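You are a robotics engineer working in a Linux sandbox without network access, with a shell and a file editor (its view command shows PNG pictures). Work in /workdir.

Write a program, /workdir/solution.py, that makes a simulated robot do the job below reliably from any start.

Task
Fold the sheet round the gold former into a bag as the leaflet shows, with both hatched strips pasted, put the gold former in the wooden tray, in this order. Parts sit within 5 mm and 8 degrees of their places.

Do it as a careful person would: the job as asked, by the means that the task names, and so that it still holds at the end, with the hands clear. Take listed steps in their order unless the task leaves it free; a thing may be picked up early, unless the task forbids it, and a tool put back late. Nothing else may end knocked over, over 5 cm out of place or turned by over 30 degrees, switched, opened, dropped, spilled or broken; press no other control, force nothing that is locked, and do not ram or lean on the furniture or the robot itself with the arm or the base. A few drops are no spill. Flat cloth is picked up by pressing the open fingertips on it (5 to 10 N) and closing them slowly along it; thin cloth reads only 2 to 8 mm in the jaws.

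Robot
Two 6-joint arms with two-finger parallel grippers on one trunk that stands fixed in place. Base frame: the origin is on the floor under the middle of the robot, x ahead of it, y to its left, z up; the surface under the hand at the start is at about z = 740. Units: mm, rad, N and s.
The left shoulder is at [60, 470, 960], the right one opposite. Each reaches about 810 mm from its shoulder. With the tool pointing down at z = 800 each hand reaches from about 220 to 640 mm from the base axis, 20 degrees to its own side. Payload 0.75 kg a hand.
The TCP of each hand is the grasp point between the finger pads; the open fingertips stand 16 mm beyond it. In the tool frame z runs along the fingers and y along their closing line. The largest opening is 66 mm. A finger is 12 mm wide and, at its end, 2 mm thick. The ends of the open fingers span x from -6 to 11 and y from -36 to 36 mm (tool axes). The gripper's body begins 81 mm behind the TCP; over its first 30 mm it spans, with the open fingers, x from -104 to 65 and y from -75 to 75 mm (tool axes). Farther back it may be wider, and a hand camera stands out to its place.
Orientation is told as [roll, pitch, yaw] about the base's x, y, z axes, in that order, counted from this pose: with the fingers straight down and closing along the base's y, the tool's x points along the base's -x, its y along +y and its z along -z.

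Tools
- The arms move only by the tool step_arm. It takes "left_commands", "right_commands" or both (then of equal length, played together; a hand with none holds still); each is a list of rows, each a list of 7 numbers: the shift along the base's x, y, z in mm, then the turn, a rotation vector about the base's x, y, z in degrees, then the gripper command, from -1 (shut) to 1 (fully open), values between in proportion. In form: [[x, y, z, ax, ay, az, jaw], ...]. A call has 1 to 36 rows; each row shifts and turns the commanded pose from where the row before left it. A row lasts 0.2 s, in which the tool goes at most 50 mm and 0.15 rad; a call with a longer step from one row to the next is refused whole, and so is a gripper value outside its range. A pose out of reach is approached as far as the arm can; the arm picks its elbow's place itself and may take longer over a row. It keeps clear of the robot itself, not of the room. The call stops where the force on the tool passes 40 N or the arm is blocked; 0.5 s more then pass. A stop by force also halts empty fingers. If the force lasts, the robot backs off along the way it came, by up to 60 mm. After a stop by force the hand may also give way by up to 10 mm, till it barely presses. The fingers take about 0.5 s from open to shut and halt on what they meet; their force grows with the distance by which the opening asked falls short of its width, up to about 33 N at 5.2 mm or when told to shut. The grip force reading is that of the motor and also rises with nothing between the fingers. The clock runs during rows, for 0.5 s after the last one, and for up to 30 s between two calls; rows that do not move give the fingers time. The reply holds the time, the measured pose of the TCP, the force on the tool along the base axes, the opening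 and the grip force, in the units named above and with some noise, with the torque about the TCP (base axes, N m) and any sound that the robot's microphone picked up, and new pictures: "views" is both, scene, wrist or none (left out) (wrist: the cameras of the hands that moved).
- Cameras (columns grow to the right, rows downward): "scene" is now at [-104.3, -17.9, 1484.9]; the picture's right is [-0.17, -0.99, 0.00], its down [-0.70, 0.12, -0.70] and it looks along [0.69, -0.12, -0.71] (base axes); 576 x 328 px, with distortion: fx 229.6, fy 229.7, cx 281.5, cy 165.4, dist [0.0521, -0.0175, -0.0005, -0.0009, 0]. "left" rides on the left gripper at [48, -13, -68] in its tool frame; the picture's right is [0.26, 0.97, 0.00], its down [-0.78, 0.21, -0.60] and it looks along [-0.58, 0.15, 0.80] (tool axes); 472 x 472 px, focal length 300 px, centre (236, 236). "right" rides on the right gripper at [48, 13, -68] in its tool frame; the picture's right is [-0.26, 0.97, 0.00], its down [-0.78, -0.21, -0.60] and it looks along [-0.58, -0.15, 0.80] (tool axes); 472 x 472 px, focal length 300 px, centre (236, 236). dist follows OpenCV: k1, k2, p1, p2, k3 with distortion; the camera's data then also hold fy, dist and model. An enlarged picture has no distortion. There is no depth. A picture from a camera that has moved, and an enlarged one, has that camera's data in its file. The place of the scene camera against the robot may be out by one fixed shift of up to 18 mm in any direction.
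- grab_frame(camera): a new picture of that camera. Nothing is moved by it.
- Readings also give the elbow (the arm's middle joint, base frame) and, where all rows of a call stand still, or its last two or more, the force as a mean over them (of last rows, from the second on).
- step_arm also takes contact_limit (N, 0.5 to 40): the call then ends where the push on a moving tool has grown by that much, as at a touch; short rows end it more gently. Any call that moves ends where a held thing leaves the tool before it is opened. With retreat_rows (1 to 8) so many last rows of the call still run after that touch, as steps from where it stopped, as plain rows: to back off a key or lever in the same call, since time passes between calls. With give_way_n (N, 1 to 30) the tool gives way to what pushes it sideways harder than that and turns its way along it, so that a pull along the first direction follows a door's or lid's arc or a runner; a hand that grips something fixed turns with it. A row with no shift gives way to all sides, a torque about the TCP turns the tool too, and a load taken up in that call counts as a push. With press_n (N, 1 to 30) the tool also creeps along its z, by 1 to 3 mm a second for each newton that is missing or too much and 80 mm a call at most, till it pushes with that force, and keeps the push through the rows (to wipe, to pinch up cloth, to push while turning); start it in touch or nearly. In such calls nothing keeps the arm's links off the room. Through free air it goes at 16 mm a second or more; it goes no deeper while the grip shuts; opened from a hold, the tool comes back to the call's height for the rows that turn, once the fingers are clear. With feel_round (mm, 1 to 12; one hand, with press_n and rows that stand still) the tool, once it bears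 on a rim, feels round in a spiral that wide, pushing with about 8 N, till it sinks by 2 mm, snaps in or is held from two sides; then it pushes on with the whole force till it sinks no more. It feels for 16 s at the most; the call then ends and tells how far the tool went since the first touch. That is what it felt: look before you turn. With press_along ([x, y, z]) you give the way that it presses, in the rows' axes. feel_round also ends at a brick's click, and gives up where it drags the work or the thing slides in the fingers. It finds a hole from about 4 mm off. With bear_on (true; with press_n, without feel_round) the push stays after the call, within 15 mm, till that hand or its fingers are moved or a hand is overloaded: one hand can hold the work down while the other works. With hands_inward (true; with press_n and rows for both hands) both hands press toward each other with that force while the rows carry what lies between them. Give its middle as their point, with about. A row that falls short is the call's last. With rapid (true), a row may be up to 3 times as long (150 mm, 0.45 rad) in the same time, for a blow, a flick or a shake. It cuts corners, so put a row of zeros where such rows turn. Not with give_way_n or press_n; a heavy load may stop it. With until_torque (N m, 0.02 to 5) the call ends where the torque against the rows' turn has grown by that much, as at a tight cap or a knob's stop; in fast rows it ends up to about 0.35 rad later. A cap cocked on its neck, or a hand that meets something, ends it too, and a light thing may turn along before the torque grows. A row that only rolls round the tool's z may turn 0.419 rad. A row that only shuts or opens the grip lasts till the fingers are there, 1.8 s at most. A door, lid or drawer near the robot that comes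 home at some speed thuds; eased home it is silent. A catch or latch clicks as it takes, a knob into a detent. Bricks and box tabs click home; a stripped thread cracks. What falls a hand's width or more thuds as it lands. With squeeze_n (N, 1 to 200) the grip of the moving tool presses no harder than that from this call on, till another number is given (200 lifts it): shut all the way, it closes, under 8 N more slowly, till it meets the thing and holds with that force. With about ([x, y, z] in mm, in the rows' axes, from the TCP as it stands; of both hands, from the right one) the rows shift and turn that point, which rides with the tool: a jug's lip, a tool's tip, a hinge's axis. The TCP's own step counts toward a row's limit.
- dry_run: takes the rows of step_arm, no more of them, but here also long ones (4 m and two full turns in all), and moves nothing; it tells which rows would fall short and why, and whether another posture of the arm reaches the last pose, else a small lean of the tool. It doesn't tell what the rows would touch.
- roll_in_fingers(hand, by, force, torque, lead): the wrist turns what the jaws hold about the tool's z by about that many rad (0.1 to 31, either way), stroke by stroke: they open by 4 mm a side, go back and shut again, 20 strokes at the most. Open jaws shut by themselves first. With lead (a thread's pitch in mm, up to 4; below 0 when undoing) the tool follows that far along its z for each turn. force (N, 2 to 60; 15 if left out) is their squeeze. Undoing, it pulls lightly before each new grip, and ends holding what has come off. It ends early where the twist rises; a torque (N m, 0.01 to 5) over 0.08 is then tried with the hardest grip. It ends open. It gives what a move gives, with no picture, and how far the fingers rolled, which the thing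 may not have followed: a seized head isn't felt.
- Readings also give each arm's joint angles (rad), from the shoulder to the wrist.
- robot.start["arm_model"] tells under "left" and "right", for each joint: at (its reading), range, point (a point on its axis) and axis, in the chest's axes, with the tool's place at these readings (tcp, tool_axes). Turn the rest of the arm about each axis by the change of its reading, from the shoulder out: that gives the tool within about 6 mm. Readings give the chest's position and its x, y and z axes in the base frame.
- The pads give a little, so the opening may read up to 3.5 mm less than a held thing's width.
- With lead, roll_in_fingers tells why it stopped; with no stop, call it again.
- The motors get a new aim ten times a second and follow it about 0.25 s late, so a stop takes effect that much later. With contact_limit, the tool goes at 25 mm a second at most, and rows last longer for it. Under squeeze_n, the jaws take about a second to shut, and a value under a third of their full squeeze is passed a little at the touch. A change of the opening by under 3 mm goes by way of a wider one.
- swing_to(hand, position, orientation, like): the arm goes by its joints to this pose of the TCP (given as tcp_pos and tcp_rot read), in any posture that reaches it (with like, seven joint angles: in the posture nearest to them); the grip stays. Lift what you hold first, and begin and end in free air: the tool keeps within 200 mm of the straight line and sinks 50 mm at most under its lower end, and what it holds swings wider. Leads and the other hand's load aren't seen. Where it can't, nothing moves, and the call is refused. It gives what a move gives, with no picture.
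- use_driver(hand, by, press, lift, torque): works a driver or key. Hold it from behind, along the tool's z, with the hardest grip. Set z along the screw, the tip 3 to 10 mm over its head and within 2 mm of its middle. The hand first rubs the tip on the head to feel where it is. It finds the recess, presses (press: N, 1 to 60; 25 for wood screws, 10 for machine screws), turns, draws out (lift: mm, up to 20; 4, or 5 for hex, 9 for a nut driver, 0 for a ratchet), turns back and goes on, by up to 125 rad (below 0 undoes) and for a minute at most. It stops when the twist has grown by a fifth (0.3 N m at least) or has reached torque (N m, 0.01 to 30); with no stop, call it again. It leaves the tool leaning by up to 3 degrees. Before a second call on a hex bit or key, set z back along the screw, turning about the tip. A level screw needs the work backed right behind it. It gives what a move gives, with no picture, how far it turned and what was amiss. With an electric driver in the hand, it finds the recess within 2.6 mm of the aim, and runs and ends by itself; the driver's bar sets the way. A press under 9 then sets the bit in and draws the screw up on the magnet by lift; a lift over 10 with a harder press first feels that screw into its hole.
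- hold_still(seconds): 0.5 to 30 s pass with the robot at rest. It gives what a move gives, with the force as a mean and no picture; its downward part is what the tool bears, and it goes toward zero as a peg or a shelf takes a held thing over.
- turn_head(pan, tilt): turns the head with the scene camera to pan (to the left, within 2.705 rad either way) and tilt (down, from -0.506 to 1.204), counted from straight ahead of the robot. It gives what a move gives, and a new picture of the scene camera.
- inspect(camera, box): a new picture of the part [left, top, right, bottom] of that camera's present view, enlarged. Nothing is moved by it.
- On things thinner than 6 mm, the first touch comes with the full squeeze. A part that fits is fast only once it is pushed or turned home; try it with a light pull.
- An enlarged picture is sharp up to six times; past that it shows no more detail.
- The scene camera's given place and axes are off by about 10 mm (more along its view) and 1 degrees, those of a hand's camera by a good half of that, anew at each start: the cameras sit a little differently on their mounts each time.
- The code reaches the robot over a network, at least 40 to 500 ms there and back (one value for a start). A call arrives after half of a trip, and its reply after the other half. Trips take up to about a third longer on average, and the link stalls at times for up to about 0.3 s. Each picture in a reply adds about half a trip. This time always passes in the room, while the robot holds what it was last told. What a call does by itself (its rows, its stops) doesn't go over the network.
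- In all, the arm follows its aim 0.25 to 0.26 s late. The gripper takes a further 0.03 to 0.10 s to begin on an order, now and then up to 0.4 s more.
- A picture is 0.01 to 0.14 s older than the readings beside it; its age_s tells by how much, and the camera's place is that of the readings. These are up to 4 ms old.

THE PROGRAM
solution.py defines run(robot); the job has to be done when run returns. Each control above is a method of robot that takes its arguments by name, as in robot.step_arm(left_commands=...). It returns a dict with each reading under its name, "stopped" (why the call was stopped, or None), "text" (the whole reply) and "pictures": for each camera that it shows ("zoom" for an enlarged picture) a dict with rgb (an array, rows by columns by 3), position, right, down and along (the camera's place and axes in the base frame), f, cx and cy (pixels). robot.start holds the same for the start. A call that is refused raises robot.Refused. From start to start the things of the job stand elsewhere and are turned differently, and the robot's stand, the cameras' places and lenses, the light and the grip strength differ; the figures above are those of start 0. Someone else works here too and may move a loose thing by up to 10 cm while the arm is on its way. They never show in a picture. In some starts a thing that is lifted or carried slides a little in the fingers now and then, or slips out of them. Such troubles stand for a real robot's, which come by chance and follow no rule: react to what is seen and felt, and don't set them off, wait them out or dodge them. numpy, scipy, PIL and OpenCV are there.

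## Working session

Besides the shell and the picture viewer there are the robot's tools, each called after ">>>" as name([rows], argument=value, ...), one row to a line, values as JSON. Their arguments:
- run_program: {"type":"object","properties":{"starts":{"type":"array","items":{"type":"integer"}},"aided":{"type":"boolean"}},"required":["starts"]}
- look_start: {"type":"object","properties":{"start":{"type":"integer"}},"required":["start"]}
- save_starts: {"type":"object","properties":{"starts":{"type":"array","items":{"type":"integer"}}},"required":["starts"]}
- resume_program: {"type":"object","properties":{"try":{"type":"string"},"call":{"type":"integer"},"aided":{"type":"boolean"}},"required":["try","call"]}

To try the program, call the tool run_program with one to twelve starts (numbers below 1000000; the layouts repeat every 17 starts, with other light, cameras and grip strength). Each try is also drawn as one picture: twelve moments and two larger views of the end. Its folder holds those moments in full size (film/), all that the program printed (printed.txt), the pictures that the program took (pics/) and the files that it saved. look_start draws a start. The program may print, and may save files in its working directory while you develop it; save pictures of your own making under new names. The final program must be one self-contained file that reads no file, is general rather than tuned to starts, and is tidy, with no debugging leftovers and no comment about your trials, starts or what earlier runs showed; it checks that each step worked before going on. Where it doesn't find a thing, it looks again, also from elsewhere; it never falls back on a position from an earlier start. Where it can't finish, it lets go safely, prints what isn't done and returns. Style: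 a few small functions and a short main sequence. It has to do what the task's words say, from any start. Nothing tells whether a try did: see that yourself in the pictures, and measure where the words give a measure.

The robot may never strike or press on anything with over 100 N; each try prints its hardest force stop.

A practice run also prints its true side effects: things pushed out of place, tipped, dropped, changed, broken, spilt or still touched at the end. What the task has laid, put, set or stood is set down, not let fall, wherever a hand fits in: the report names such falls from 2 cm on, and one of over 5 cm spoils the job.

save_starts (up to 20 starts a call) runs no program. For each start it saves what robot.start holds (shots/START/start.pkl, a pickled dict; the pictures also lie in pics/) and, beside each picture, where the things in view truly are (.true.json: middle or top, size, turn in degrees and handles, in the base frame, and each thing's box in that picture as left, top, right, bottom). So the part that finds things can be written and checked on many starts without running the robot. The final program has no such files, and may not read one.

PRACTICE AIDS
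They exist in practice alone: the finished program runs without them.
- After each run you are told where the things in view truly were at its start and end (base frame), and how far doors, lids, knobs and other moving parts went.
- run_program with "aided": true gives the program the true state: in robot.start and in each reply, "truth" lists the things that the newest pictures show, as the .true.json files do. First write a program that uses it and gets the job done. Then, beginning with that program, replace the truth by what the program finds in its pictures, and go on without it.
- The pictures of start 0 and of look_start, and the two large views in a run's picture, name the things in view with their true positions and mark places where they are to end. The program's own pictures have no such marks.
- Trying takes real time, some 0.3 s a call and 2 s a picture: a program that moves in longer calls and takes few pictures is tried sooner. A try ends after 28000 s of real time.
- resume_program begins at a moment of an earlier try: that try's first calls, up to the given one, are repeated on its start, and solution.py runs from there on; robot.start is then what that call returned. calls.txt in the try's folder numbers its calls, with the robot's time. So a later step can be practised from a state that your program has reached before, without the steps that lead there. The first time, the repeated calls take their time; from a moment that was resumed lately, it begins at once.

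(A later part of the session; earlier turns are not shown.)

```bash
cd /workdir && cat src/vision.py src/survey.py
```

```text
# ---------------------------------------------------------------- pictures

class View:
    """An undistorted picture with its camera's place and the colour measures that the fits use."""

    def __init__(self, picture):
        self.rgb = np.asarray(picture['rgb'])
        self.pos = np.array(picture['position'], float)
        axes = np.array([picture['right'], picture['down'], picture['along']], float).T
        self.axes = rot(rotvec(axes))
        self.f, self.centre = float(picture['f']), np.array([picture['cx'], picture['cy']]) - 0.5
        im = cv2.GaussianBlur(self.rgb.astype(np.float32), (0, 0), 0.8)
        top, low = im.max(2), im.min(2)
        pale = (top - low < 0.35 * top) & (top > 0.45 * np.percentile(top, 95))
        white = np.median(im[pale], axis=0) if pale.sum() > 200 else np.full(3, 150.0)
        r, g, b = np.moveaxis(im / white.astype(np.float32), 2, 0)
        self.light = np.log((r + g + b) / 3 + 0.25)
        self.yellow = ((r + g) / 2 - b) / ((r + g) / 2 + 0.08)
        self.tint = (r + g) / 2 - b
        self.hue = (r - g) / np.maximum(r - b, 0.02)
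        self.red = (r - g) / (r + 0.08)
        self.dark = (np.maximum(r, b) < 0.42) & (self.yellow < 0.25)
        self.gold = (self.yellow > 0.33) & (self.hue < 0.38)
        self.wood = (self.yellow > 0.17) & (self.hue > 0.44) & (self.hue < 0.8) & ~self.dark

    def project(self, points, pos=None, axes=None):
        d = (np.asarray(points) - (self.pos if pos is None else pos)) @ (self.axes if axes is None else axes)
        return self.centre + self.f * d[..., :2] / np.maximum(d[..., 2:], 1.0)

    def ray(self, pixel):
        d = (np.asarray(pixel, float) - self.centre) / self.f
        return np.concatenate([d, np.ones(d.shape[:-1] + (1,))], -1) @ self.axes.T

    def on_level(self, pixel, z):
        d = self.ray(pixel)
        return self.pos + d * (z - self.pos[2]) / d[..., 2:]

    def inside(self, pixel, margin=2):
        h, w = self.light.shape
        return ((pixel > margin) & (pixel < [w - 1 - margin, h - 1 - margin])).all(-1)

    def sample(self, image, pixel):
        pixel = np.atleast_2d(np.asarray(pixel, np.float32))
        grid = np.clip(pixel.reshape(pixel.shape[0], -1, 2), -9, 9999)
        out = cv2.remap(image.astype(np.float32), grid, None, cv2.INTER_LINEAR, borderMode=cv2.BORDER_REPLICATE)
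        return out.reshape(pixel.shape[:-1])


COLOUR, PAPER, LINE, FOLD = range(4)


def find_edges(view, pixel, normal, kind, reach):
    """For each model point, up to three offsets along its normal at which the picture has an edge of its kind."""
    steps = np.arange(-reach - 4, reach + 5)
    grid = pixel[:, None] + steps[None, :, None] * normal[:, None]
    light, tint = view.sample(view.light, grid), view.sample(view.tint, grid)
    blocked = (view.sample(view.dark, grid) > 0.5) | ~view.inside(grid, 0)

    def at(a, k):
        return a[:, 4 + k:a.shape[1] - 4 + k]
    dims = (at(light, -1) - at(light, 1) + at(light, -2) - at(light, 2)) / 2
    pales = (at(tint, -1) - at(tint, 1) + at(tint, -2) - at(tint, 2)) / 2
    ridge = np.minimum(at(light, -2) + at(light, -3), at(light, 2) + at(light, 3)) / 2 - at(light, 0)
    score = np.choose(kind[:, None], [pales / 0.07, np.maximum(dims - pales, -0.6 * dims) / 0.035,
                                      ridge / 0.025, np.abs(dims) / 0.04])
    covered = np.any([at(blocked, k) for k in range(-4, 5)], 0)
    peak = (score[:, 1:-1] > score[:, :-2]) & (score[:, 1:-1] >= score[:, 2:]) & ~covered[:, 1:-1]
    height = np.where(peak, score[:, 1:-1], 0)
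    best = np.argsort(-height, 1)[:, :3]
    a, b, c = (np.take_along_axis(score, best + k, 1) for k in range(3))
    offset = best + 1 - reach + np.clip(0.5 * (a - c) / np.minimum(a - 2 * b + c, -1e-6), -0.5, 0.5)
    height = np.take_along_axis(height, best, 1)
    offset[(height < 1) | (height < 0.4 * height[:, :1])] = np.nan
    return offset, ~covered[:, reach]


def hidden(points, eye, polygons):
    """Which points lie behind one of the flat convex polygons, seen from the eye."""
    ray = points - eye
    length = np.linalg.norm(ray, axis=1)
    out = np.zeros(len(points), bool)
    for p in polygons:
        n = np.cross(p[1] - p[0], p[2] - p[1])
        t = ((p[0] - eye) @ n) / (ray @ n + 1e-9)
        inward = np.cross(n, np.roll(p, -1, 0) - p)
        within = ((eye + t[:, None] * ray) @ inward.T > (p * inward).sum(1)).all(1)
        out |= within & (t > 0) & ((1 - t) * length > 0.6)
    return out


class Fit:
    """Lays a wire model on the edges of one picture.

    The unknowns are the model's state and six numbers that correct the camera (turn about a pivot, shift).
    spread is their prior standard deviation; a zero keeps one fixed.
    """

    def __init__(self, view, model, state, spread, turn=0.0, shift=0.0, pivot=None):
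        self.view, self.model = view, model
        self.prior = np.r_[state, np.zeros(6)]
        self.x = self.prior.copy()
        self.spread = np.r_[np.broadcast_to(spread, len(state)), [turn] * 3, [shift] * 3]
        self.free = np.flatnonzero(self.spread)
        self.pivot = view.pos if pivot is None else pivot
        self.share, self.count = 0.0, 0
        self.information = np.zeros((len(self.x), len(self.x)))

    @property
    def state(self):
        return self.x[:-6].copy()

    def camera(self, x=None):
        x = self.x if x is None else x
        r = rot(x[-6:-3])
        return self.pivot + r @ (self.view.pos - self.pivot) + x[-3:], r @ self.view.axes

    def samples(self, kinds):
        """Points along the visible edges, as weights on the model's corners, with pixel, outward normal and kind."""
        view, (pos, axes) = self.view, self.camera()
        corners = self.model.corners(self.state)
        weights, ahead, middle, kind = [], [], [], []
        for i, j, k, inner in self.model.edges(corners, pos):
            if k in kinds:
                size = view.f / max(np.linalg.norm((corners[i] + corners[j]) / 2 - pos), 80)
                n = int(np.clip(np.linalg.norm(corners[j] - corners[i]) * size / 6, 1, 40))
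                w = np.zeros((n, len(corners)))
                w[:, j] = (np.arange(n) + 0.7) / (n + 0.4)
                w[:, i] = 1 - w[:, j]
                weights.append(w)
                ahead += [unit(corners[j] - corners[i])] * n
                middle += [inner] * n
                kind += [k] * n
        weights = np.vstack(weights)
        points = weights @ corners
        pixel = view.project(points, pos, axes)
        normal = (view.project(points + ahead, pos, axes) - pixel)[:, ::-1] * [1, -1]
        normal /= np.linalg.norm(normal, axis=1, keepdims=True) + 1e-9
        inward = view.project(0.98 * points + 0.02 * np.array(middle), pos, axes) - pixel
        normal *= np.where((normal * inward).sum(1) > 0, -1, 1)[:, None]
        seen = view.inside(pixel) & ((points - pos) @ axes[:, 2] > 25)
        seen &= ~hidden(points, pos, self.model.faces(corners))
        return weights[seen], pixel[seen], normal[seen], np.array(kind)[seen]

    def centre_on(self, mask, bodies, reach):
        """Shifts the camera so that the image of these convex bodies covers the mask best."""
        view, (pos, axes) = self.view, self.camera()
        shape = np.zeros(np.array(mask.shape) // 4 + 2 * (reach // 4), np.float32)
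        for body in bodies:
            hull = cv2.convexHull(np.round(view.project(body, pos, axes) / 4 + reach // 4).astype(np.int32))
            cv2.fillConvexPoly(shape, hull, 1.0)
        votes = np.where(mask, 1, np.where(view.dark, 0, -1)).astype(np.float32)
        votes = cv2.resize(votes, (mask.shape[1] // 4, mask.shape[0] // 4), interpolation=cv2.INTER_AREA)
        score = cv2.matchTemplate(shape, votes, cv2.TM_CCORR)
        offsets = np.abs(np.arange(len(score)) - reach // 4)
        best = cv2.minMaxLoc(score - 0.2 * (offsets + offsets[:, None]))[3]
        shift = 4 * (np.array(best) - reach // 4)
        depth = (np.vstack(bodies).mean(0) - pos) @ axes[:, 2]
        self.x[-3:] += axes[:, :2] @ shift * depth / view.f
        return self

    def refine(self, reaches, kinds=(COLOUR, PAPER, LINE, FOLD)):
        for reach in reaches:
            weights, pixel, normal, kind = self.samples(kinds)
            if len(pixel) < 6:
                self.share, self.count = 0.0, 0
                break
            offsets, clear = find_edges(self.view, pixel, normal, kind, reach)

            def moved(x):
                now = self.view.project(weights @ self.model.corners(x[:-6]), *self.camera(x))
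                return ((now - pixel) * normal).sum(1)
            steps = np.diag(self.spread)[self.free]
            slope = np.array([moved(self.x + 0.01 * s) * 100 for s in steps]).reshape(len(steps), len(pixel)).T
            pull = (self.prior - self.x)[self.free] / self.spread[self.free]
            d = np.zeros(len(steps))
            for scale in np.geomspace(reach, max(1.0, reach / 5), 6):
                miss = np.nan_to_num(offsets - (slope @ d)[:, None], nan=1e3)
                miss = miss[np.arange(len(miss)), np.abs(miss).argmin(1)]
                w = 1 / (1 + (miss / scale) ** 2) ** 2 / (4 + scale ** 2)
                normal_matrix = slope.T @ (slope * w[:, None])
                d += np.linalg.solve(normal_matrix + np.eye(len(d)), slope.T @ (w * miss) + pull - d)
            self.x += d @ steps
            self.count = int((np.abs(miss) < 1.5).sum())
            self.share = self.count / max(clear.sum(), 1)
            self.information[np.ix_(self.free, self.free)] = normal_matrix / np.outer(*[self.spread[self.free]] * 2)
        return self


# ---------------------------------------------------------------- the sheet and the former

# State of the work: the sheet's place, the former's place on it, and the nine crease angles.
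(X, Y, YAW, FORMER_U, FORMER_V, FORMER_YAW, L_SIDE, L_BACK, L_TUCK, L_POINT,
 R_SIDE, R_BACK, R_TUCK, R_POINT, BOTTOM) = range(15)
FLAT = np.r_[np.zeros(6), np.radians([11.4, 6.4, 0, 0, 11.4, 6.4, 0, 0, 20])]
BOX_FACES = [(0, 1, 3, 2), (4, 6, 7, 5), (0, 4, 5, 1), (2, 3, 7, 6), (0, 2, 6, 4), (1, 5, 7, 3)]


def box(us, vs, zs):
    return np.array([[u, v, z] for u in us for v in vs for z in zs], float)


def outline(corners, faces, eye):
    """The edges of a convex body that border its image."""
    sides = set()
    for face in faces:
        p = corners[list(face)]
        if np.cross(p[1] - p[0], p[2] - p[1]) @ (eye - p[0]) > 0:
            sides ^= {tuple(sorted(e)) for e in zip(face, face[1:] + face[:1])}
    return sides


class Work:
    """Wire model of sheet and former. Sheet axes: u toward the handle, v to its left, z up from the table."""
    FORMER = np.vstack([box((-77.3, 92.7), (-49, 49), (1, 49)), box((92.7, 144.7), (-14, 14), (11, 39))])

    @staticmethod
    def place(state, points):
        return np.asarray(points, float) @ rz(state[YAW]).T + [state[X], state[Y], TABLE]

    @staticmethod
    def wing(state, sign):
        """Root, outward direction and inner normal of the side flap and of the back flap on one side."""
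        k = L_SIDE if sign > 0 else R_SIDE
        root, out = np.array([0, sign * 50.0, 0.5]), []
        for angle in (state[k], state[k] + state[k + 1]):
            along = np.array([0, sign * np.cos(angle), np.sin(angle)])
            out.append((root, along, np.array([0, -sign * np.sin(angle), np.cos(angle)])))
            root = root + along * (50.0 if sign > 0 else 51.3)
        return out

    @staticmethod
    def bottom(state, a, v=0.0):
        return np.array([-81.4 - a * np.cos(state[BOTTOM]), v, 0.5 + a * np.sin(state[BOTTOM])])

    def corners(self, state):
        u = np.array([1.0, 0, 0])
        former = (self.FORMER - 8 * u) @ rz(state[FORMER_YAW]).T + [8 + state[FORMER_U], state[FORMER_V], 0]
        p = [[-81.4, -50, 0.5], [81.5, -50, 0.5], [81.5, 50, 0.5], [-81.4, 50, 0.5]]
        p += [self.bottom(state, a, v) for a, v in ((0, 49), (48, 32), (48, -32), (0, -49))]
        for sign, k in ((1, L_TUCK), (-1, R_TUCK)):
            (r1, a1, n1), (r2, a2, n2) = self.wing(state, sign)
            p += [r1 - 78.6 * u, r2 - 78.6 * u, r2 + 81.5 * u, r1 + 81.5 * u]
            p += [r2 - 77 * u, r2 + 61.3 * a2 - 77 * u, r2 + 61.3 * a2 + 81.5 * u, r2 + 81.5 * u]
            d = 30 * (n1 * np.sin(state[k]) - u * np.cos(state[k])) - 78.6 * u
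            p += [r1 + 1.5 * a1 - 78.6 * u, r1 + 13 * a1 + d, r2 - 13 * a1 + d, r2 - 1.5 * a1 - 78.6 * u]
            d = 34 * (n2 * np.sin(state[k + 1]) - u * np.cos(state[k + 1])) - 80 * u
            p += [r2 + a2 - 80 * u, r2 + 18.5 * a2 + d, r2 + 48.5 * a2 + d, r2 + 49 * a2 - 80 * u]
        p += [r2 + b * a2 + a * u + 0.5 * n2 for a, b in ((-70.5, 42.5), (-70.5, 58.8), (76, 58.8), (76, 42.5))]
        p += [self.bottom(state, a, v) + 0.5 * Z for a, v in ((22.3, 30.2), (40.3, 30.2), (40.3, -30.2), (22.3, -30.2))]
        return self.place(state, np.vstack([former, p]))

    def faces(self, corners):
        solids = [corners[k + np.array(f)] for k in (0, 8) for f in BOX_FACES]
        return solids + list(corners[16:56].reshape(-1, 4, 3))

    def edges(self, corners, eye):
        out = [(i, j, COLOUR, corners[:8].mean(0)) for i, j in outline(corners, BOX_FACES, eye)]
        panels = corners[16:].reshape(-1, 4, 3)
        middle = panels.mean(1)
        normal = np.cross(panels[:, 1] - panels[:, 0], panels[:, 2] - panels[:, 1])
        normal *= (np.array([1, 1, -1, -1, -1, -1, 1, 1, 1, 1, 1, 1]) / np.linalg.norm(normal, axis=1))[:, None]
        facing = ((eye - middle) * normal).sum(1) / np.linalg.norm(eye - middle, axis=1)
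        for k, cut in enumerate(((), (0, 1, 2)) + ((2,), (1, 2), (0, 1, 2), (0, 1, 2)) * 2):
            out += [(16 + 4 * k + e, 17 + 4 * k + e, PAPER, middle[k]) for e in cut]
        for k, parent in ((1, 0), (3, 2), (4, 2), (5, 3), (7, 6), (8, 6), (9, 7)):
            if facing[k] * facing[parent] < 0:
                kind = PAPER
            else:
                kind = LINE if normal[k] @ normal[parent] > 0.9 else FOLD
            out.append((16 + 4 * k, 19 + 4 * k, kind, middle[k]))
        for k in (10, 11):
            if facing[k] > 0.3:
                out += [(16 + 4 * k + e, 16 + 4 * k + (e + 1) % 4, LINE, middle[k]) for e in range(4)]
        return out


WORK = Work()


class Solids:
    """Wire model of a thing made of convex bodies. Its state is x, y and yaw; level is the height of its origin."""

    def __init__(self, bodies, level=TABLE):
        self.points = np.vstack([points for points, _ in bodies])
        self.level, self.bodies, first = level, [], 0
        for points, faces in bodies:
            self.bodies.append((slice(first, first + len(points)), [tuple(first + k for k in f) for f in faces]))
            first += len(points)

    def corners(self, state):
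        return self.points @ rz(state[2]).T + [state[0], state[1], self.level]

    def faces(self, corners):
        return []

    def edges(self, corners, eye):
        return [(i, j, COLOUR, corners[part].mean(0)) for part, faces in self.bodies
                for i, j in outline(corners, faces, eye)]


def cylinder(radius, low, high, n=24):
    a = 2 * np.pi * np.arange(n) / n
    points = np.array([[radius * np.cos(t), radius * np.sin(t), z] for z in (low, high) for t in a])
    walls = [(k, (k + 1) % n, n + (k + 1) % n, n + k) for k in range(n)]
    return points, walls + [tuple(range(n - 1, -1, -1)), tuple(range(n, 2 * n))]


FINGER = np.array([[x[k], y[k], (-30, 16.1)[k]] for x in ((-18, -1.9), (17.6, 8.2))
                   for y in ((37.7, 33.4), (55, 35.2)) for k in (0, 1)])
FINGERS = Solids([(FINGER, BOX_FACES), (FINGER[[2, 3, 0, 1, 6, 7, 4, 5]] * [1, -1, 1], BOX_FACES)], level=0)
TRAY = Solids([(box((-145, 145), (-75, 75), (0, 20)), BOX_FACES)])
HOLDER = Solids([cylinder(40, 0, 7), cylinder(29, 7, 74)])


# ---------------------------------------------------------------- finding things, and tying cameras and arms together

class Eye:
    """The scene camera, turned to the table once. It gives enlarged pictures round a place."""

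    def __init__(self, robot):
        self.robot = robot
        self.picture = robot.turn_head(pan=0.2, tilt=0.9)['pictures']['scene']
        self.whole = View(self.picture)
        self.errors = np.zeros(6)

    def camera(self, _, errors):
        return self.whole.pos + errors[3:], rot(errors[:3]) @ self.whole.axes

    def look(self, place, width):
        whole, (pos, axes) = self.whole, self.camera(None, self.errors)
        n = (whole.project(place, pos, axes) - whole.centre) / whole.f
        k1, k2 = self.picture.get('dist', (0, 0))[:2]
        size = np.array(whole.light.shape[::-1])
        half = size / 2 * np.clip(width * whole.f / ((place - pos) @ axes[:, 2]) / size[0], 1 / 6, 1)
        middle = np.clip(whole.centre + whole.f * n * (1 + k1 * (n @ n) + k2 * (n @ n) ** 2), half, size - half)
        reply = self.robot.inspect(camera='scene', box=[int(k) for k in np.r_[middle - half, middle + half]])
        view = View(reply['pictures']['zoom'])
        view.pos, view.axes = pos, axes
        return view


def silhouette(view, bodies):
    shape = np.zeros(view.light.shape, np.uint8)
    for body in bodies:
        cv2.fillConvexPoly(shape, cv2.convexHull(np.round(view.project(body)).astype(np.int32)), 1)
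    return shape


def locate(view, mask, bodies, yaws):
    """How well (0 to 1) the image of convex bodies standing on the table can cover a patch of the mask, and where."""
    mask = cv2.morphologyEx(mask.astype(np.uint8), cv2.MORPH_OPEN, np.ones((2, 2)))
    mask = cv2.morphologyEx(mask, cv2.MORPH_CLOSE, np.ones((3, 3)))
    count, labels, stats, middles = cv2.connectedComponentsWithStats(mask)
    level, best = TABLE + np.vstack(bodies)[:, 2].mean(), (0.0, None)
    for k in range(1, count):
        target = view.on_level(middles[k], level)
        if stats[k, cv2.CC_STAT_AREA] < 150 or not (200 < target[0] < 720 and -520 < target[1] < 680):
            continue
        patch = labels == k
        for yaw in yaws:
            turned = [b @ rz(yaw).T for b in bodies]
            origin = target - np.vstack(turned).mean(0)
            m = cv2.moments(silhouette(view, [b + origin for b in turned]))
            origin += target - view.on_level(np.array([m['m10'], m['m01']]) / m['m00'], level)
            shape = silhouette(view, [b + origin for b in turned]) > 0
            score = np.count_nonzero(shape & patch) / np.count_nonzero(shape | patch)
            if score > best[0]:
                best = score, np.array([origin[0], origin[1], yaw])
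    return best


class Survey:
    """Finds the errors of arms and cameras from sightings of the work, which lies still at each of its stations."""
    ARM = np.r_[0.03, 0.03, 0.03, 0.045, 0.05, 0.08, 0.0015, [0.008] * 3, [7.0] * 3]
    EYE = np.r_[[0.015] * 3, [12.0] * 3]
    STATION = np.array([50, 50, 0.2])
    NOISE = np.r_[[0.0015] * 3, [0.3] * 3]

    def __init__(self, rig, eye):
        self.parts = {rig.left: np.arange(13), rig.right: np.arange(13, 26), eye: np.arange(26, 32)}
        self.spread = np.r_[self.ARM, self.ARM, self.EYE]
        self.prior, self.x = np.zeros(32), np.zeros(32)
        self.sightings = []

    @property
    def station(self):
        return self.x[-3:].copy()

    def new_station(self, state):
        self.prior, self.x = np.r_[self.prior, state[:3]], np.r_[self.x, state[:3]]
        self.spread = np.r_[self.spread, self.STATION]

    def add(self, carrier, q, fit):
        """Takes in a fit of the work, or of the fingers, that had only the camera free."""
        doubt = np.linalg.inv(fit.information[-6:, -6:] + 1e-6 * np.eye(6)) + np.diag(self.NOISE ** 2)
        weight = np.linalg.cholesky(np.linalg.inv(doubt)).T
        used = np.r_[self.parts[carrier], np.arange(-3, 0) + len(self.x)]
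        state = fit.state if fit.model is WORK else None
        self.sightings.append((used, partial(self.miss, carrier, q, state, *fit.camera(), fit.pivot, weight)))
        self.solve()

    @staticmethod
    def miss(carrier, q, state, pos, axes, pivot, weight, x):
        p, r = carrier.camera(q, x[:-3])
        if state is not None:
            turn = rz(state[YAW] - x[-1])
            p, r = turn @ (p - [x[-3], x[-2], 0]) + [state[X], state[Y], 0], turn @ r
        turn = axes @ r.T
        return weight @ np.r_[rotvec(turn), pos + turn @ (pivot - p) - pivot]

    def solve(self):
        for _ in range(2):
            matrix, pull = np.eye(len(self.x)), (self.prior - self.x) / self.spread
            for used, miss in self.sightings:
                m = miss(self.x[used])
                slope = np.array([miss(self.x[used] + s) - m for s in np.diag(1e-3 * self.spread[used])]) * 1e3
                trust = 1 / (1 + m @ m / 20)
                matrix[np.ix_(used, used)] += trust * slope @ slope.T
                pull[used] -= trust * slope @ m
            self.x += np.linalg.solve(matrix, pull) * self.spread
        for carrier, used in self.parts.items():
            carrier.errors = self.x[used]


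def sight_work(view, state, turn, shift, pivot=None):
    """Fits the camera to the work at a known state, from a rough start if need be."""
    fits = [Fit(view, WORK, state, 0, turn, shift, pivot).refine((16, 8), (COLOUR,)).refine((8, 5, 3))]
    for reaches in ((12, 6), (40, 20, 10)):
        if fits[-1].share < 0.8:
            fit = Fit(view, WORK, state, 0, turn, shift, pivot).centre_on(view.gold, [WORK.corners(state)[:8]], 80)
            fits.append(fit.refine(reaches, (COLOUR,)).refine((12, 6, 4, 3)))
    return max(fits, key=lambda f: f.share)


def sight_fingers(arm, pictures):
    """Fits the hand camera to the open fingers, which stay sharp in the mean of several pictures."""
    view = View(dict(pictures[0], rgb=np.mean([p['rgb'] for p in pictures], 0).astype(np.uint8)))
    view.pos, view.axes = arm.camera(None, arm.errors)
    view.tint, view.dark = -0.7 * np.exp(view.light), np.zeros_like(view.dark)
    fits = [Fit(view, FINGERS, np.zeros(3), 0, 0.004, 6, np.zeros(3)).refine(reaches)
            for reaches in ((45, 20, 10, 5), (16, 8, 5))]
    return max(fits, key=lambda f: f.count)
```

```bash
cd /workdir && cat src/room.py src/bench.py src/dbg.py exp/e10.py exp/r.py off.py mk.sh t.py; cat exp/e9.py
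```

```text
# ---------------------------------------------------------------- keeping clear

HAND_BODY = np.vstack([box((-18, 25), np.linspace(-76, 76, 7), (-73, -100)),
                       box((45, 65), (-25, 0, 25), (-66, -111)),
                       box((-115, -85, -55), (-25, 0, 25), (-93, -140)),
                       box((-30, 0, 30), (-30, 0, 30), (-130, -165, -200, -230))])
FINGER_BODY = np.vstack([box((-4, 10), (1,), (16,)), box((-12, 17), (3, 13), (-10,)), box((-26, 31), (6, 27), (-45,))])
DECK_FRONT, DECK_TOP = 180.0, 842.0


def hand_points(jaw):
    finger = FINGER_BODY + [0, jaw / 2, 0]
    return np.vstack([finger, finger * [1, -1, 1], HAND_BODY])


def outside(*gaps):
    """Distance from a body, given how far each point lies beyond each of its bounds."""
    gaps = np.array(gaps)
    return np.linalg.norm(np.maximum(gaps, 0), axis=0) + np.minimum(gaps.max(0), 0)


class Room:
    """What stands round the work: holder with bottle, tray, the leaflet and other things at the back."""

    def __init__(self):
        self.holder = self.tray = None
        self.back = 540.0

    def gaps(self, points):
        """Distance of each point from the nearest of these things."""
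        z = points[..., 2] - TABLE
        across = np.linalg.norm(points[..., :2] - self.holder[:2], axis=-1)
        local = np.abs((points[..., :2] - self.tray[:2]) @ rz(self.tray[2])[:2, :2])
        rim = outside(local[..., 0] - 142, local[..., 1] - 72)
        return np.min([outside(across - 40, z - 7), outside(across - 29, z - 74), outside(across - 22, z - 144),
                       outside(np.abs(rim) - 3, z - 20), outside(rim, z - 5),
                       outside(self.back + 0.3 * z - points[..., 0], -60 - points[..., 1], z - 280),
                       outside(self.back + 130 - points[..., 0], z - 180)], axis=0)

    def hand_gap(self, arm, q, jaw):
        """Distance of a hand from these things and from the robot's deck, and of its body from the table."""
        shape = hand_points(jaw)
        (p, r), (read_p, read_r) = arm.pose(q, TCP), forward(arm.side, q)
        points, read = p + shape @ r.T, read_p + shape @ read_r.T
        deck = min(outside(a[:, 0] - DECK_FRONT, a[:, 2] - DECK_TOP).min() for a in (points, read))
        return min(self.gaps(points).min(), deck, points[shape[:, 2] < -50, 2].min() - TABLE)

    def rate(self, arm, poses, jaw, point, bend):
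        """How comfortably (mm of room, the joints' leeway counted alike) an arm can run through these poses."""
        worst, last = np.inf, None
        for p, r in poses:
            q = arm.solve(p, r, point, bend)
            if q is None or last is not None and np.abs(q - last).max() > 2.2:
                return -np.inf
            worst, last = min(worst, 60 * leeway(q), self.hand_gap(arm, q, jaw)), q
        return worst


def raised(arm, q, height):
    """The posture q with its wrist lifted to a height, and drawn in where it would be out of reach."""
    wrist = joint_axes(arm.side, q)[0][3] - SHOULDER[arm.side]
    wrist[2] = max(wrist[2], height - SHOULDER[arm.side][2])
    far = np.linalg.norm(wrist[:2])
    wrist[:2] *= np.clip(far, 240, np.sqrt(560 ** 2 - wrist[2] ** 2)) / far
    return np.r_[inverse(arm.side, SHOULDER[arm.side] + wrist - HAND * Z, DOWN)[:3], q[3:]]


# ---------------------------------------------------------------- the robot at its table

PLACE = np.r_[10, 10, 0.1, np.zeros(12)]
OPEN = 66.0


class Bench:
    """Arms, scene camera and what is known of the things on the table."""

    def __init__(self, robot):
        self.robot, self.rig, self.room = robot, Rig(robot), Room()
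        self.left, self.right = self.rig.left, self.rig.right
        self.move, self.grip = self.rig.move, self.rig.grip
        self.work = FLAT.copy()
        for arm in (self.left, self.right):
            self.rig.set_posture(arm, self.rest(arm, 1))
        self.eye = Eye(robot)
        self.survey = Survey(self.rig, self.eye)

    def at(self, *point):
        """A point given in the sheet's axes."""
        return WORK.place(self.work, point)

    def hand(self, heading, tilt, roll=0.0):
        """A tool orientation given in the sheet's axes."""
        return rz(self.work[YAW]) @ hand(heading, tilt, roll)

    def other(self, arm):
        return self.right if arm is self.left else self.left

    @staticmethod
    def rest(arm, bend):
        return np.array([0, -0.3, 1.8, 0, 1.3 if bend > 0 else -0.5, 0])

    def gap(self, arm, q):
        """Distance of a hand from everything, the work and the other hand included."""
        (p, r), other = arm.pose(q, TCP), self.other(arm)
        points, (other_p, other_r) = p + hand_points(OPEN) @ r.T, other.pose(point=TCP)
        top = WORK.corners(self.work)[:, 2].max()
        return min(self.room.hand_gap(arm, q, OPEN), points[:, 2].min() - TABLE,
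                   outside(np.linalg.norm(points[:, :2] - self.work[:2], axis=1) - 190, points[:, 2] - top).min(),
                   cdist(points, other_p + hand_points(other.jaw) @ other_r.T).min() - 15)

    def travel(self, arm, goal, margin=25.0, **options):
        """Takes the arm through free air to a posture, over the things on the table where need be."""
        if goal[4] * arm.aim[4] < 0:
            self.park(arm)
            self.rig.set_posture(arm, self.rest(arm, goal[4]))
        out, down = self.way_up(arm, arm.aim, margin), self.way_up(arm, goal, margin)[::-1]
        wanted = min(margin, self.gap(arm, out[-1]) - 3, self.gap(arm, down[0]) - 3)
        routes = [[]] + [[raised(arm, out[-1], h), raised(arm, down[0], h)] for h in (1050, 1130, 1240)]
        routes.append([routes[-1][0], self.rest(arm, goal[4]), routes[-1][1]])
        for route in routes:
            if min(self.gap(arm, q) for q in swing(out[-1], *route, down[0])) >= wanted:
                return self.rig.play({arm: swing(*out, *route, *down)}, **options)
        raise Trouble(f'no clear way for the {arm.side} arm')

    def way_up(self, arm, q, margin):
        """Postures that take the hand up from q, edging away from what is near, until it is in the clear."""
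        way, (p, r) = [q], arm.pose(q)
        steps = [20 * Z] + [20 * Z + rz(a)[:, 0] * 8 for a in np.radians([0, 90, 180, 270])]
        while len(way) < 10 and self.gap(arm, way[-1]) < margin + 15:
            options = [(arm.solve(p + d, r, bend=np.sign(q[4])), d) for d in steps]
            options = [(o, d) for o, d in options if o is not None and np.abs(o - way[-1]).max() < 1]
            if not options:
                break
            higher, step = max(options, key=lambda o: min(self.room.hand_gap(arm, o[0], OPEN), 15))
            way.append(higher)
            p = p + step
        return way

    def park(self, *arms):
        for arm in arms:
            if np.abs(arm.aim - self.rest(arm, arm.aim[4])).max() > 0.1:
                self.travel(arm, self.rest(arm, arm.aim[4]))

    def choose(self, arm, variants, jaw, point=TIP, enough=15.0):
        """Of several lists of poses, the first that has room enough, else the one with most: room, poses, wrist bend."""
        best, now = (-np.inf, None, None), np.sign(arm.aim[4])
        for poses in variants:
            for bend in (now, -now):
                room = self.room.rate(arm, poses, jaw, point, bend)
                if room >= enough:
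                    return room, poses, bend
                if room > best[0] + 1:
                    best = room, poses, bend
        return best

    def approach(self, arm, variants, jaw, point=TIP):
        """Picks one of several lists of poses, takes the hand to its first pose and returns the others."""
        room, poses, bend = self.choose(arm, variants, jaw, point)
        if room < 0:
            raise Trouble(f'no room for the {arm.side} hand')
        arm.jaw = jaw
        self.travel(arm, arm.solve(*poses[0], point, bend))
        return poses[1:]

    def overview(self):
        return self.eye.look(np.array([410, 90, TABLE]), 1350)

    def find_solid(self, view, model, yaws, width):
        score, state = locate(view, view.wood, [model.points[part] for part, _ in model.bodies], yaws)
        if score < 0.4:
            return None
        close = self.eye.look(np.array([state[0], state[1], TABLE + 35]), width)
        fit = Fit(close, model, state, [12, 12, 0.1 * (len(yaws) > 1)]).refine((20, 10, 5, 3))
        return fit.state if fit.share > 0.35 else None

    def find_things(self):
        view = self.overview()
        self.room.holder = self.find_solid(view, HOLDER, [0], 300)
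        self.room.tray = self.find_solid(view, TRAY, np.radians(np.arange(-90, 90, 5)), 560)

    def find_flat_work(self):
        view = self.overview()
        score, p = locate(view, view.gold, [WORK.FORMER[:8] - [7.7, 0, 0]], np.radians(np.arange(0, 180, 5)))
        view, fits = self.eye.look(np.array([p[0], p[1], TABLE + 20]), 560), []
        for yaw in (p[2], p[2] - np.pi):
            state = np.r_[p[0] - 7.7 * np.cos(yaw), p[1] - 7.7 * np.sin(yaw), yaw, self.work[3:]]
            fits.append(Fit(view, WORK, state, PLACE).refine((10, 6), (COLOUR,)).refine((5, 3)))
        self.work = max(fits, key=lambda f: f.share).state
        return view

    def viewpoints(self, arm, count):
        """Postures, as unlike as can be, from which the hand camera sees the work."""
        target, options = self.at(0, 0, 35), []
        for aside, tilt, roll, far in np.random.default_rng(0).uniform([-50, 0, -95, 190], [50, 60, 95, 320], (500, 4)):
            r = hand(arm.bearing(target) + aside, tilt, roll)
            q = arm.solve(target - r @ arm.mount[1] @ unit([0, -0.3, 1]) * far, r, arm.mount[0], 1)
            if q is not None and leeway(q) > 0.15 and self.gap(arm, q) > 45:
                options.append(q)
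        options = np.array(options)
        chosen = [options.mean(0)]
        for _ in range(count):
            apart = np.linalg.norm((options[:, None] - chosen) * [2, 2, 2, 1, 1.5, 0.7], axis=2).min(1)
            chosen.append(options[apart.argmax()])
        return sorted(chosen[1:], key=lambda q: q[3] - 0.5 * q[5])

    def calibrate(self, counts):
        """Shows the flat work to the scene camera and, so many times each, to the hand cameras."""
        view = self.find_flat_work()
        self.survey.new_station(self.work)
        self.survey.add(self.eye, None, sight_work(view, self.work, 0.02, 15))
        for arm, count in counts.items():
            pictures, arm.jaw = [], OPEN
            for q in self.viewpoints(arm, count):
                pictures.append(self.travel(arm, q, margin=42, views='wrist')['pictures'][arm.side])
                view = View(pictures[-1])
                view.pos, view.axes = arm.camera(arm.q, arm.errors)
                self.work[:3] = self.survey.station
                fit = sight_work(view, self.work, 0.06, 10, arm.pose()[0])
                print(round(fit.share, 2), fit.x[-3:], end=' ')  # DBG
                if fit.share > 0.6:
                    self.survey.add(arm, arm.q, fit)
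            fit = sight_fingers(arm, pictures)
            if fit.share > 0.6:
                self.survey.add(arm, None, fit)
            self.park(arm)
        self.work[:3] = self.survey.station


def draw(fit, scale=1):
    im = cv2.resize(np.ascontiguousarray(fit.view.rgb), None, fx=scale, fy=scale)
    w, px, n, kind = fit.samples((0, 1, 2, 3))
    for p, k in zip(px, kind):
        cv2.circle(im, tuple(int(round(v)) for v in ((p + .5) * scale - .5) * 16), 16, [(255, 0, 0), (0, 200, 0), (255, 0, 255), (0, 160, 255)][k], -1, cv2.LINE_AA, 4)
    cv2.putText(im, f'{fit.share:.2f} {fit.count}', (5, im.shape[0] - 8), 0, 0.6, (255, 0, 0), 2)
    return im
def sheet(ims, cols, name, scale=1):
    h = max(i.shape[0] for i in ims); w = max(i.shape[1] for i in ims); rows = (len(ims) + cols - 1) // cols
    M = np.zeros((h * rows, w * cols, 3), np.uint8)
    for k, i in enumerate(ims): M[k // cols * h:k // cols * h + i.shape[0], k % cols * w:k % cols * w + i.shape[1]] = i
    cv2.imwrite(name, cv2.resize(M, None, fx=scale, fy=scale, interpolation=cv2.INTER_AREA)[..., ::-1])
def tdict(reply):
    return {x['name'].replace('white scored ', '').replace('sheet ', '').replace(' flap',''): x for x in reply.get('truth') or []}
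def true_flat(reply):
    t = tdict(reply)
    ref = {('gold former','centre'):(33.7,0),('sheet','centre'):(0,0),('bottom','centre'):(-102.4,0),('bottom','pivot'):(-81.3,0),('left back','centre'):(1.1,127.8),('left back','pivot'):(1.4,98.8),('left point','centre'):(-95.7,126),('left point','pivot'):(-80,122.3),('left side','centre'):(1.4,74.4),('left tuck','centre'):(-92,74.4),('right back','centre'):(1.1,-129.3),('right back','pivot'):(1.4,-100.3),('right point','centre'):(-95.7,-127.4),('right point','pivot'):(-80,-123.7),('right side','centre'):(1.4,-75.3),('right tuck','centre'):(-92,-75.3)}
    a = np.array([complex(*v) for k, v in ref.items() if k[0] in t]); b = np.array([complex(*t[k[0]][k[1]][:2]) for k in ref if k[0] in t])
    r = ((b - b.mean()) * np.conj(a - a.mean())).sum(); r /= abs(r); o = b.mean() - r * a.mean()
    s = FLAT.copy(); s[:3] = o.real, o.imag, np.angle(r); return s
import pickle, io
np.set_printoptions(precision=1, suppress=True, linewidth=220)
class Spy:
    def __init__(s, robot): s.r = robot; s.n = 0; s.start = robot.start; s.Refused = robot.Refused; s.last = robot.start; s.t = robot.start.get('time', 0); s.truth = tdict(robot.start)
    def __getattr__(s, k):
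        f = getattr(s.r, k)
        def g(**kw):
            s.n += 1; r = f(**kw); s.last = r; s.t = r.get('time', s.t); s.truth.update(tdict(r)); return r
        return g
class _P(pickle.Pickler):
    def persistent_id(s, o):
        if isinstance(o, Spy): return 'robot'
        if o is Survey.miss: return 'Survey.miss'
        if isinstance(o, type) and globals().get(o.__name__) is o and o.__module__ == Spy.__module__: return o.__name__
def keep(job, name):
    job.robot.hold_still(seconds=0.5)
    with open(f'{name}.pkl', 'wb') as f: _P(f).dump((job.robot.n, job))
    print('KEPT', name, 'call', job.robot.n, 't', job.robot.t)
def restore(robot, blob):
    spy = Spy(robot); u = pickle.Unpickler(io.BytesIO(blob) if isinstance(blob, bytes) else open(blob, 'rb'))
    u.persistent_load = lambda k: spy if k == 'robot' else eval(k)
    spy.n, job = u.load()
    for a in (job.rig.left, job.rig.right): a.__dict__.setdefault('push', np.zeros(3))
    return job
def tell(job, tag='', w=400, at=None):
    v = job.eye.look(WORK.place(job.work, [0, 0, 25] if at is None else at), w); t = job.robot.truth
    print(tag, f't={job.robot.t:.0f}', ' '.join(f"{''.join(w[0] for w in k.split()).upper()}={t[k]['now']:.0f}" for k in ('left side','left back','right side','right back','left tuck','right tuck','left point','right point','bottom') if k in t),
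          *[f"| {k[-6:]} {t[k]['centre']} {t[k]['yaw']+90} t{t[k]['tilt']}" for k in ('sheet', 'gold former') if k in t], f'(call {job.robot.n})')
    return v
def jstate(arm, reply):
    at, ax = joint_axes(arm.side, arm.q); h = arm.side
    T = ax @ np.array(reply[h + '_wrist_torque']) + np.cross(ax, at[5] - at) @ np.array(reply[h + '_wrist_force']) * 1e-3
    qc = inverse(h, arm.sent[0] + arm.lag[:3], arm.sent[1] @ rot(arm.lag[3:6]))
    return (arm.q - qc) * 1e3, T
U = np.array([1., 0, 0])
def paste(s, strips=('side', 'bottom')):
    L = s.left; b = np.array([*s.room.holder[:2], 855.])
    (_, R), = s.approach(L, [[(b + 75 * Z, hand(L.bearing(b) + a, 25)), (b, hand(L.bearing(b) + a, 25))] for a in (-20, -40, -60, -80)], OPEN, TCP)
    s.move(L, (b, R), point=TCP, step=6, within=1.5); print('bottle', s.grip(L, 0))
    p, r = L.pose(point=TCP); N = (np.array([*s.room.holder[:2], 758.]) - p) @ r; N[1] = 0; home = p + r @ N
    s.move(L, (home + 105 * Z, r), point=N, free=False)
    _, (r2, a2, n2) = WORK.wing(s.work, -1)
    lines = {'side': [r2 + 50.6 * a2 + u * U for u in (72, -66)], 'bottom': [WORK.bottom(s.work, 31.5, v) for v in (-26, 26)]}
    for k in strips:
        a, c = (s.at(*p) for p in lines[k]); R2 = rz(np.radians(L.bearing(a)) - np.arctan2(r[1, 2], r[0, 2])) @ r
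        s.move(L, (np.r_[a[:2], 860], R2), point=N, step=16); s.move(L, (a + 14 * Z, R2), point=N, within=1.5)
        s.move(L, (a - 2.5 * Z, R2), point=N, step=3, free=False); print(L.pose(point=N)[0] - a); tell(s, 'down')
        s.move(L, (c - 2.5 * Z, R2), point=N, step=5, free=False); print(L.pose(point=N)[0] - c); tell(s, 'drawn')
        s.move(L, (np.r_[c[:2], 860], R2), point=N)
    s.move(L, (home + 100 * Z, r), point=N, step=16); s.move(L, (home + 62 * Z, r), point=N, within=1.5); s.move(L, (home + 2 * Z, r), point=N, step=5, free=False)
    s.grip(L, 66); s.move(L, (b + 80 * Z, R), point=TCP); s.park(L); tell(s, 'pasted', 480)
WING = {1: ((176, 70, 42), (168, 12, 42), (147, 12, 42), (141, 38, 42), (120, 68, 48), (90, 84, 55), (55, 86, 60), (33, 74, 62), (27, 58, 62)),
        -1: ((176, 70, 42), (168, 12, 42), (148, 12, 42), (142, 38, 42), (121, 68, 48), (88, 88, 55), (50, 96, 60), (15, 82, 62), (0, 59, 62))}
def wing(s, arm, sign, u=0, force=5):
    ps = s.approach(arm, [[(s.at(u, sign * v, z), s.hand(-90 * sign, t)) for v, z, t in WING[sign]]], OPEN)
    s.move(arm, *ps[:2], step=6); s.move(arm, *ps[2:5], step=6, free=False); tell(s, 'half')
    s.move(arm, *ps[5:], step=6, free=False); arm.push = -force * Z; s.move(arm, ps[-1], free=False, ease=False); print(arm.pose()[0] - ps[-1][0], arm.force); tell(s, 'wing')
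def lift(s, arm, d=(0, 0, 25)):
    arm.push = 0 * Z; p, r = arm.pose(); s.move(arm, (p + rz(s.work[YAW]) @ d, r))
def tuck(s, arm, sign):
    P = ((-100, 85, 70), (-100, 66, 22), (-96, 45, 22), (-88, 36, 22), (-81, 34, 22))
    ps = s.approach(arm, [[(s.at(u, sign * v, z), s.hand(-h * sign, 52)) for u, v, z in P] for h in (55, 60, 65)], 0)
    s.move(arm, ps[0]); s.move(arm, *ps[1:], step=4, free=False); print(arm.pose()[0] - ps[-1][0]); tell(s, 'tuck in')
    s.move(arm, *ps[-2::-1], free=False); s.move(arm, (ps[0][0] + 60 * Z, ps[0][1])); s.park(arm); tell(s, 'tuck out')
def run(robot):
    j = restore(robot, '/workdir/runs/021_start0/pasted.pkl'); L = j.left; R = j.right
    wing(j, L, 1); wing(j, R, -1); keep(j, 'seam'); j.robot.hold_still(seconds=2)
    lift(j, R); tell(j, 'right up'); lift(j, L); j.park(L, R); tell(j, 'both up'); keep(j, 'tube')
    tuck(j, L, 1); tuck(j, R, -1); keep(j, 'tucks')
    ps = j.approach(L, [[(j.at(u, 0, z), j.hand(0, 28)) for u, z in ((-100, 100), (-100, 58), (-100, 42), (-92, 33), (-82, 32))]], 32)
    for p in ps: j.move(L, p, step=4, free=False); tell(j, 'points')
    lift(j, L, (-25, 0, 10)); lift(j, L, (0, 0, 60)); j.park(L); tell(j, 'free')
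import re,sys,time,json
exec(open('solution.py').read())
class Fake:
    """kinematic stand-in: every move ends exactly at its aim"""
    start={}; Refused=Exception; job=None
    def reply(s,**k):
        r={'stopped':None,'time':0}
        for a in (s.job.left,s.job.right):
            q=np.delete(k['like'],2) if k.get('hand')==a.side else a.aim; p,R=forward(a.side,q); h=a.side
            r.update({h+'_tcp_pos':p,h+'_tcp_rot':Rotation.from_matrix(R@DOWN).as_euler('xyz'),h+'_joint angles':np.insert(q,2,0),h+'_width':a.jaw,h+'_wrist_force':[0,0,0]})
        return r
    step_arm=swing_to=hold_still=reply
_restore=restore
def restore(robot,p):
    Fake.job=_restore(robot,p); return Fake.job
def load(p):
    p=p.replace('.png',''); d=json.load(open(p+'.json')); d['rgb']=cv2.imread(p+'.png')[...,::-1].copy(); return View(d)
if __name__=='__main__' and sys.argv[0]=='off.py':
    tell=keep=lambda *a,**k:None
    _p=print; print=lambda *a,**k:None
    run(Fake()); _p('ok')
#!/bin/bash
cd /workdir; cat src/base.py src/arm.py src/vision.py src/survey.py src/room.py src/bench.py src/dbg.py "$@" > solution.py
exec(open('off.py').read())
j=restore(Fake(),'runs/021_start0/pasted.pkl'); L=j.left
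g=L.solve(j.at(0,176,70),j.hand(-90,42)); print(np.degrees(g),j.gap(L,g),j.gap(L,L.aim))
for h in (1050,1130,1240): print(np.array([j.gap(L,q) for q in L.swing(raised(L,L.aim,h),raised(L,g,h),g)])[-14:])
def bearing(arm, place):
    d = place - SHOULDER[arm.side]
    return np.degrees(np.arctan2(d[1], d[0]))
def viewpoints(arm, target, count):
    options = []
    for a, tilt, roll, far in np.random.default_rng(0).uniform([-50, 0, -95, 190], [50, 58, 95, 300], (800, 4)):
        r = hand(bearing(arm, target) + a, tilt, roll)
        tip = target - r @ (arm.mount[1] @ unit([0, -0.3, 1]) * far + arm.mount[0] - TIP)
        q = arm.solve(tip, r, margin=0.15)
        if q is not None and tip[2] > (920 if (tip - 120 * r[:, 2])[1] > 280 else 850) and 290 < tip[0] < 520:
            options.append(q)
    options = np.array(options) ; w = np.array([2, 2, 2, 1, 1.5, 0.7])
    chosen = [options.mean(0)]
    for _ in range(count):
        chosen.append(options[np.linalg.norm((options[:, None] - chosen) * w, axis=2).min(1).argmax()])
    return sorted(chosen[1:], key=lambda q: q[5])
class Job:
    def __init__(s, robot):
        s.robot = robot; s.rig = Rig(robot); s.L, s.R = s.rig.left, s.rig.right
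        s.park(s.L, s.R); s.eye = Eye(robot); s.survey = Survey(s.rig, s.eye)
    def park(s, *arms):
        s.rig.play({a: a.swing(a.solve(np.array([330, SHOULDER[a.side][1], 1070.]), DOWN)) for a in arms})
    def find(s):
        v = s.eye.look(np.array([400, 110, 750.]), 1250)
        sco, p = locate(v, v.gold, [WORK.FORMER[:8] - [7.7, 0, 0]], np.radians(np.arange(0, 180, 5)))
        v = s.eye.look(np.array([p[0], p[1], 760]), 560); fits = []
        for yaw in (p[2], p[2] - np.pi):
            st = FLAT.copy(); st[:3] = p[0] - 7.7 * np.cos(yaw), p[1] - 7.7 * np.sin(yaw), yaw
            fits.append(Fit(v, WORK, st, np.r_[10, 10, .1, np.zeros(12)]).refine((10, 6), (COLOUR,)).refine((5, 3)))
        s.work = max(fits, key=lambda f: f.share).state; print('found', sco, [f.share for f in fits], s.work[:3] * [1, 1, 57.3]); return v
    def calibrate(s, *todo):
        v = s.find(); sv = s.survey; sv.new_station(s.work); sv.add(s.eye, None, sight_work(v, s.work, .02, 15))
        for arm, n in todo:
            pics = []
            for q in viewpoints(arm, WORK.place(s.work, [0, 0, 35]), n):
                pics.append(s.rig.play({arm: arm.swing(q)}, views='wrist')['pictures'][arm.side])
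                v = View(pics[-1]); v.pos, v.axes = arm.camera(arm.q, arm.errors); s.work[:3] = sv.station
                f = sight_work(v, s.work, .06, 10, arm.pose()[0]); print(round(f.share, 2), f.x[-3:], end=' ')
                if f.share > .65: sv.add(arm, arm.q, f)
            f = sight_fingers(arm, pics); print('fingers', f.share, f.x[-3:])
            if f.share > .6: sv.add(arm, None, f)
            s.park(arm)
        s.work[:3] = sv.station; print('station', s.work[:3] * [1, 1, 57.3])
    def W(s, *p): return WORK.place(s.work, p)
    def H(s, h, t, r=0): return rz(s.work[YAW]) @ hand(h, t, r)
    def goto(s, arm, p, r, point=TIP): return s.rig.play({arm: arm.swing(arm.solve(p, r, point))})
    def things(s):
        v = s.eye.look(np.array([400, 110, 750.]), 1250); out = []
        for model, yaws, w in ((HOLDER, [0], 300), (TRAY, np.radians(np.arange(-90, 90, 5)), 560)):
            sco, p = locate(v, v.wood, [model.points[b] for b, _ in model.bodies], yaws)
            f = Fit(s.eye.look(np.array([p[0], p[1], 780]), w), model, p, [12, 12, .1 * (model is TRAY)]).refine((20, 10, 5, 3)); print('thing', sco, p, f.state, f.share); out.append(f.state)
        s.holder, s.tray = out
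    def paste(s, strips=('side', 'bottom')):
        g, L = s.rig, s.L; O = np.zeros(3); b = np.array([*s.holder[:2], 855.]); R = hand(bearing(L, b) - 10, 28); L.jaw = 66
        s.goto(L, b + 70 * Z, R, O); g.move(L, (b, R), point=O, step=6, within=1.5); print('bottle', g.grip(L, 0))
        p, r = L.pose(point=O); N = (np.array([*s.holder[:2], 758.]) - p) @ r; N[1] = 0; home = p + r @ N
        g.move(L, (home + 105 * Z, r), point=N, free=False)
        _, (r2, a2, n2) = WORK.wing(s.work, -1); U = np.array([1., 0, 0])
        lines = {'side': [r2 + 50.6 * a2 + u * U for u in (72, -66)], 'bottom': [WORK.bottom(s.work, 31.5, v) for v in (-26, 26)]}
        for k in strips:
            a, c = (s.W(*p) for p in lines[k]); R2 = rz(np.radians(bearing(L, a) - bearing(L, b) + 10)) @ r
            g.move(L, (np.r_[a[:2], 860], R2), point=N, step=16); g.move(L, (a + 14 * Z, R2), point=N, within=1.5)
            g.move(L, (a - 2.5 * Z, R2), point=N, step=3, free=False); print(L.pose(point=N)[0] - a); tell(s, 'down')
            g.move(L, (c - 2.5 * Z, R2), point=N, step=5, free=False); print(L.pose(point=N)[0] - c); tell(s, 'drawn')
            g.move(L, (np.r_[c[:2], 860], R2), point=N)
        g.move(L, (home + 100 * Z, r), point=N, step=16); g.move(L, (home + 62 * Z, r), point=N, within=1.5); g.move(L, (home + 2 * Z, r), point=N, step=5, free=False)
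        g.grip(L, 66); g.move(L, (b + 80 * Z, R), point=O); s.park(L); tell(s, 'pasted', 480)
```

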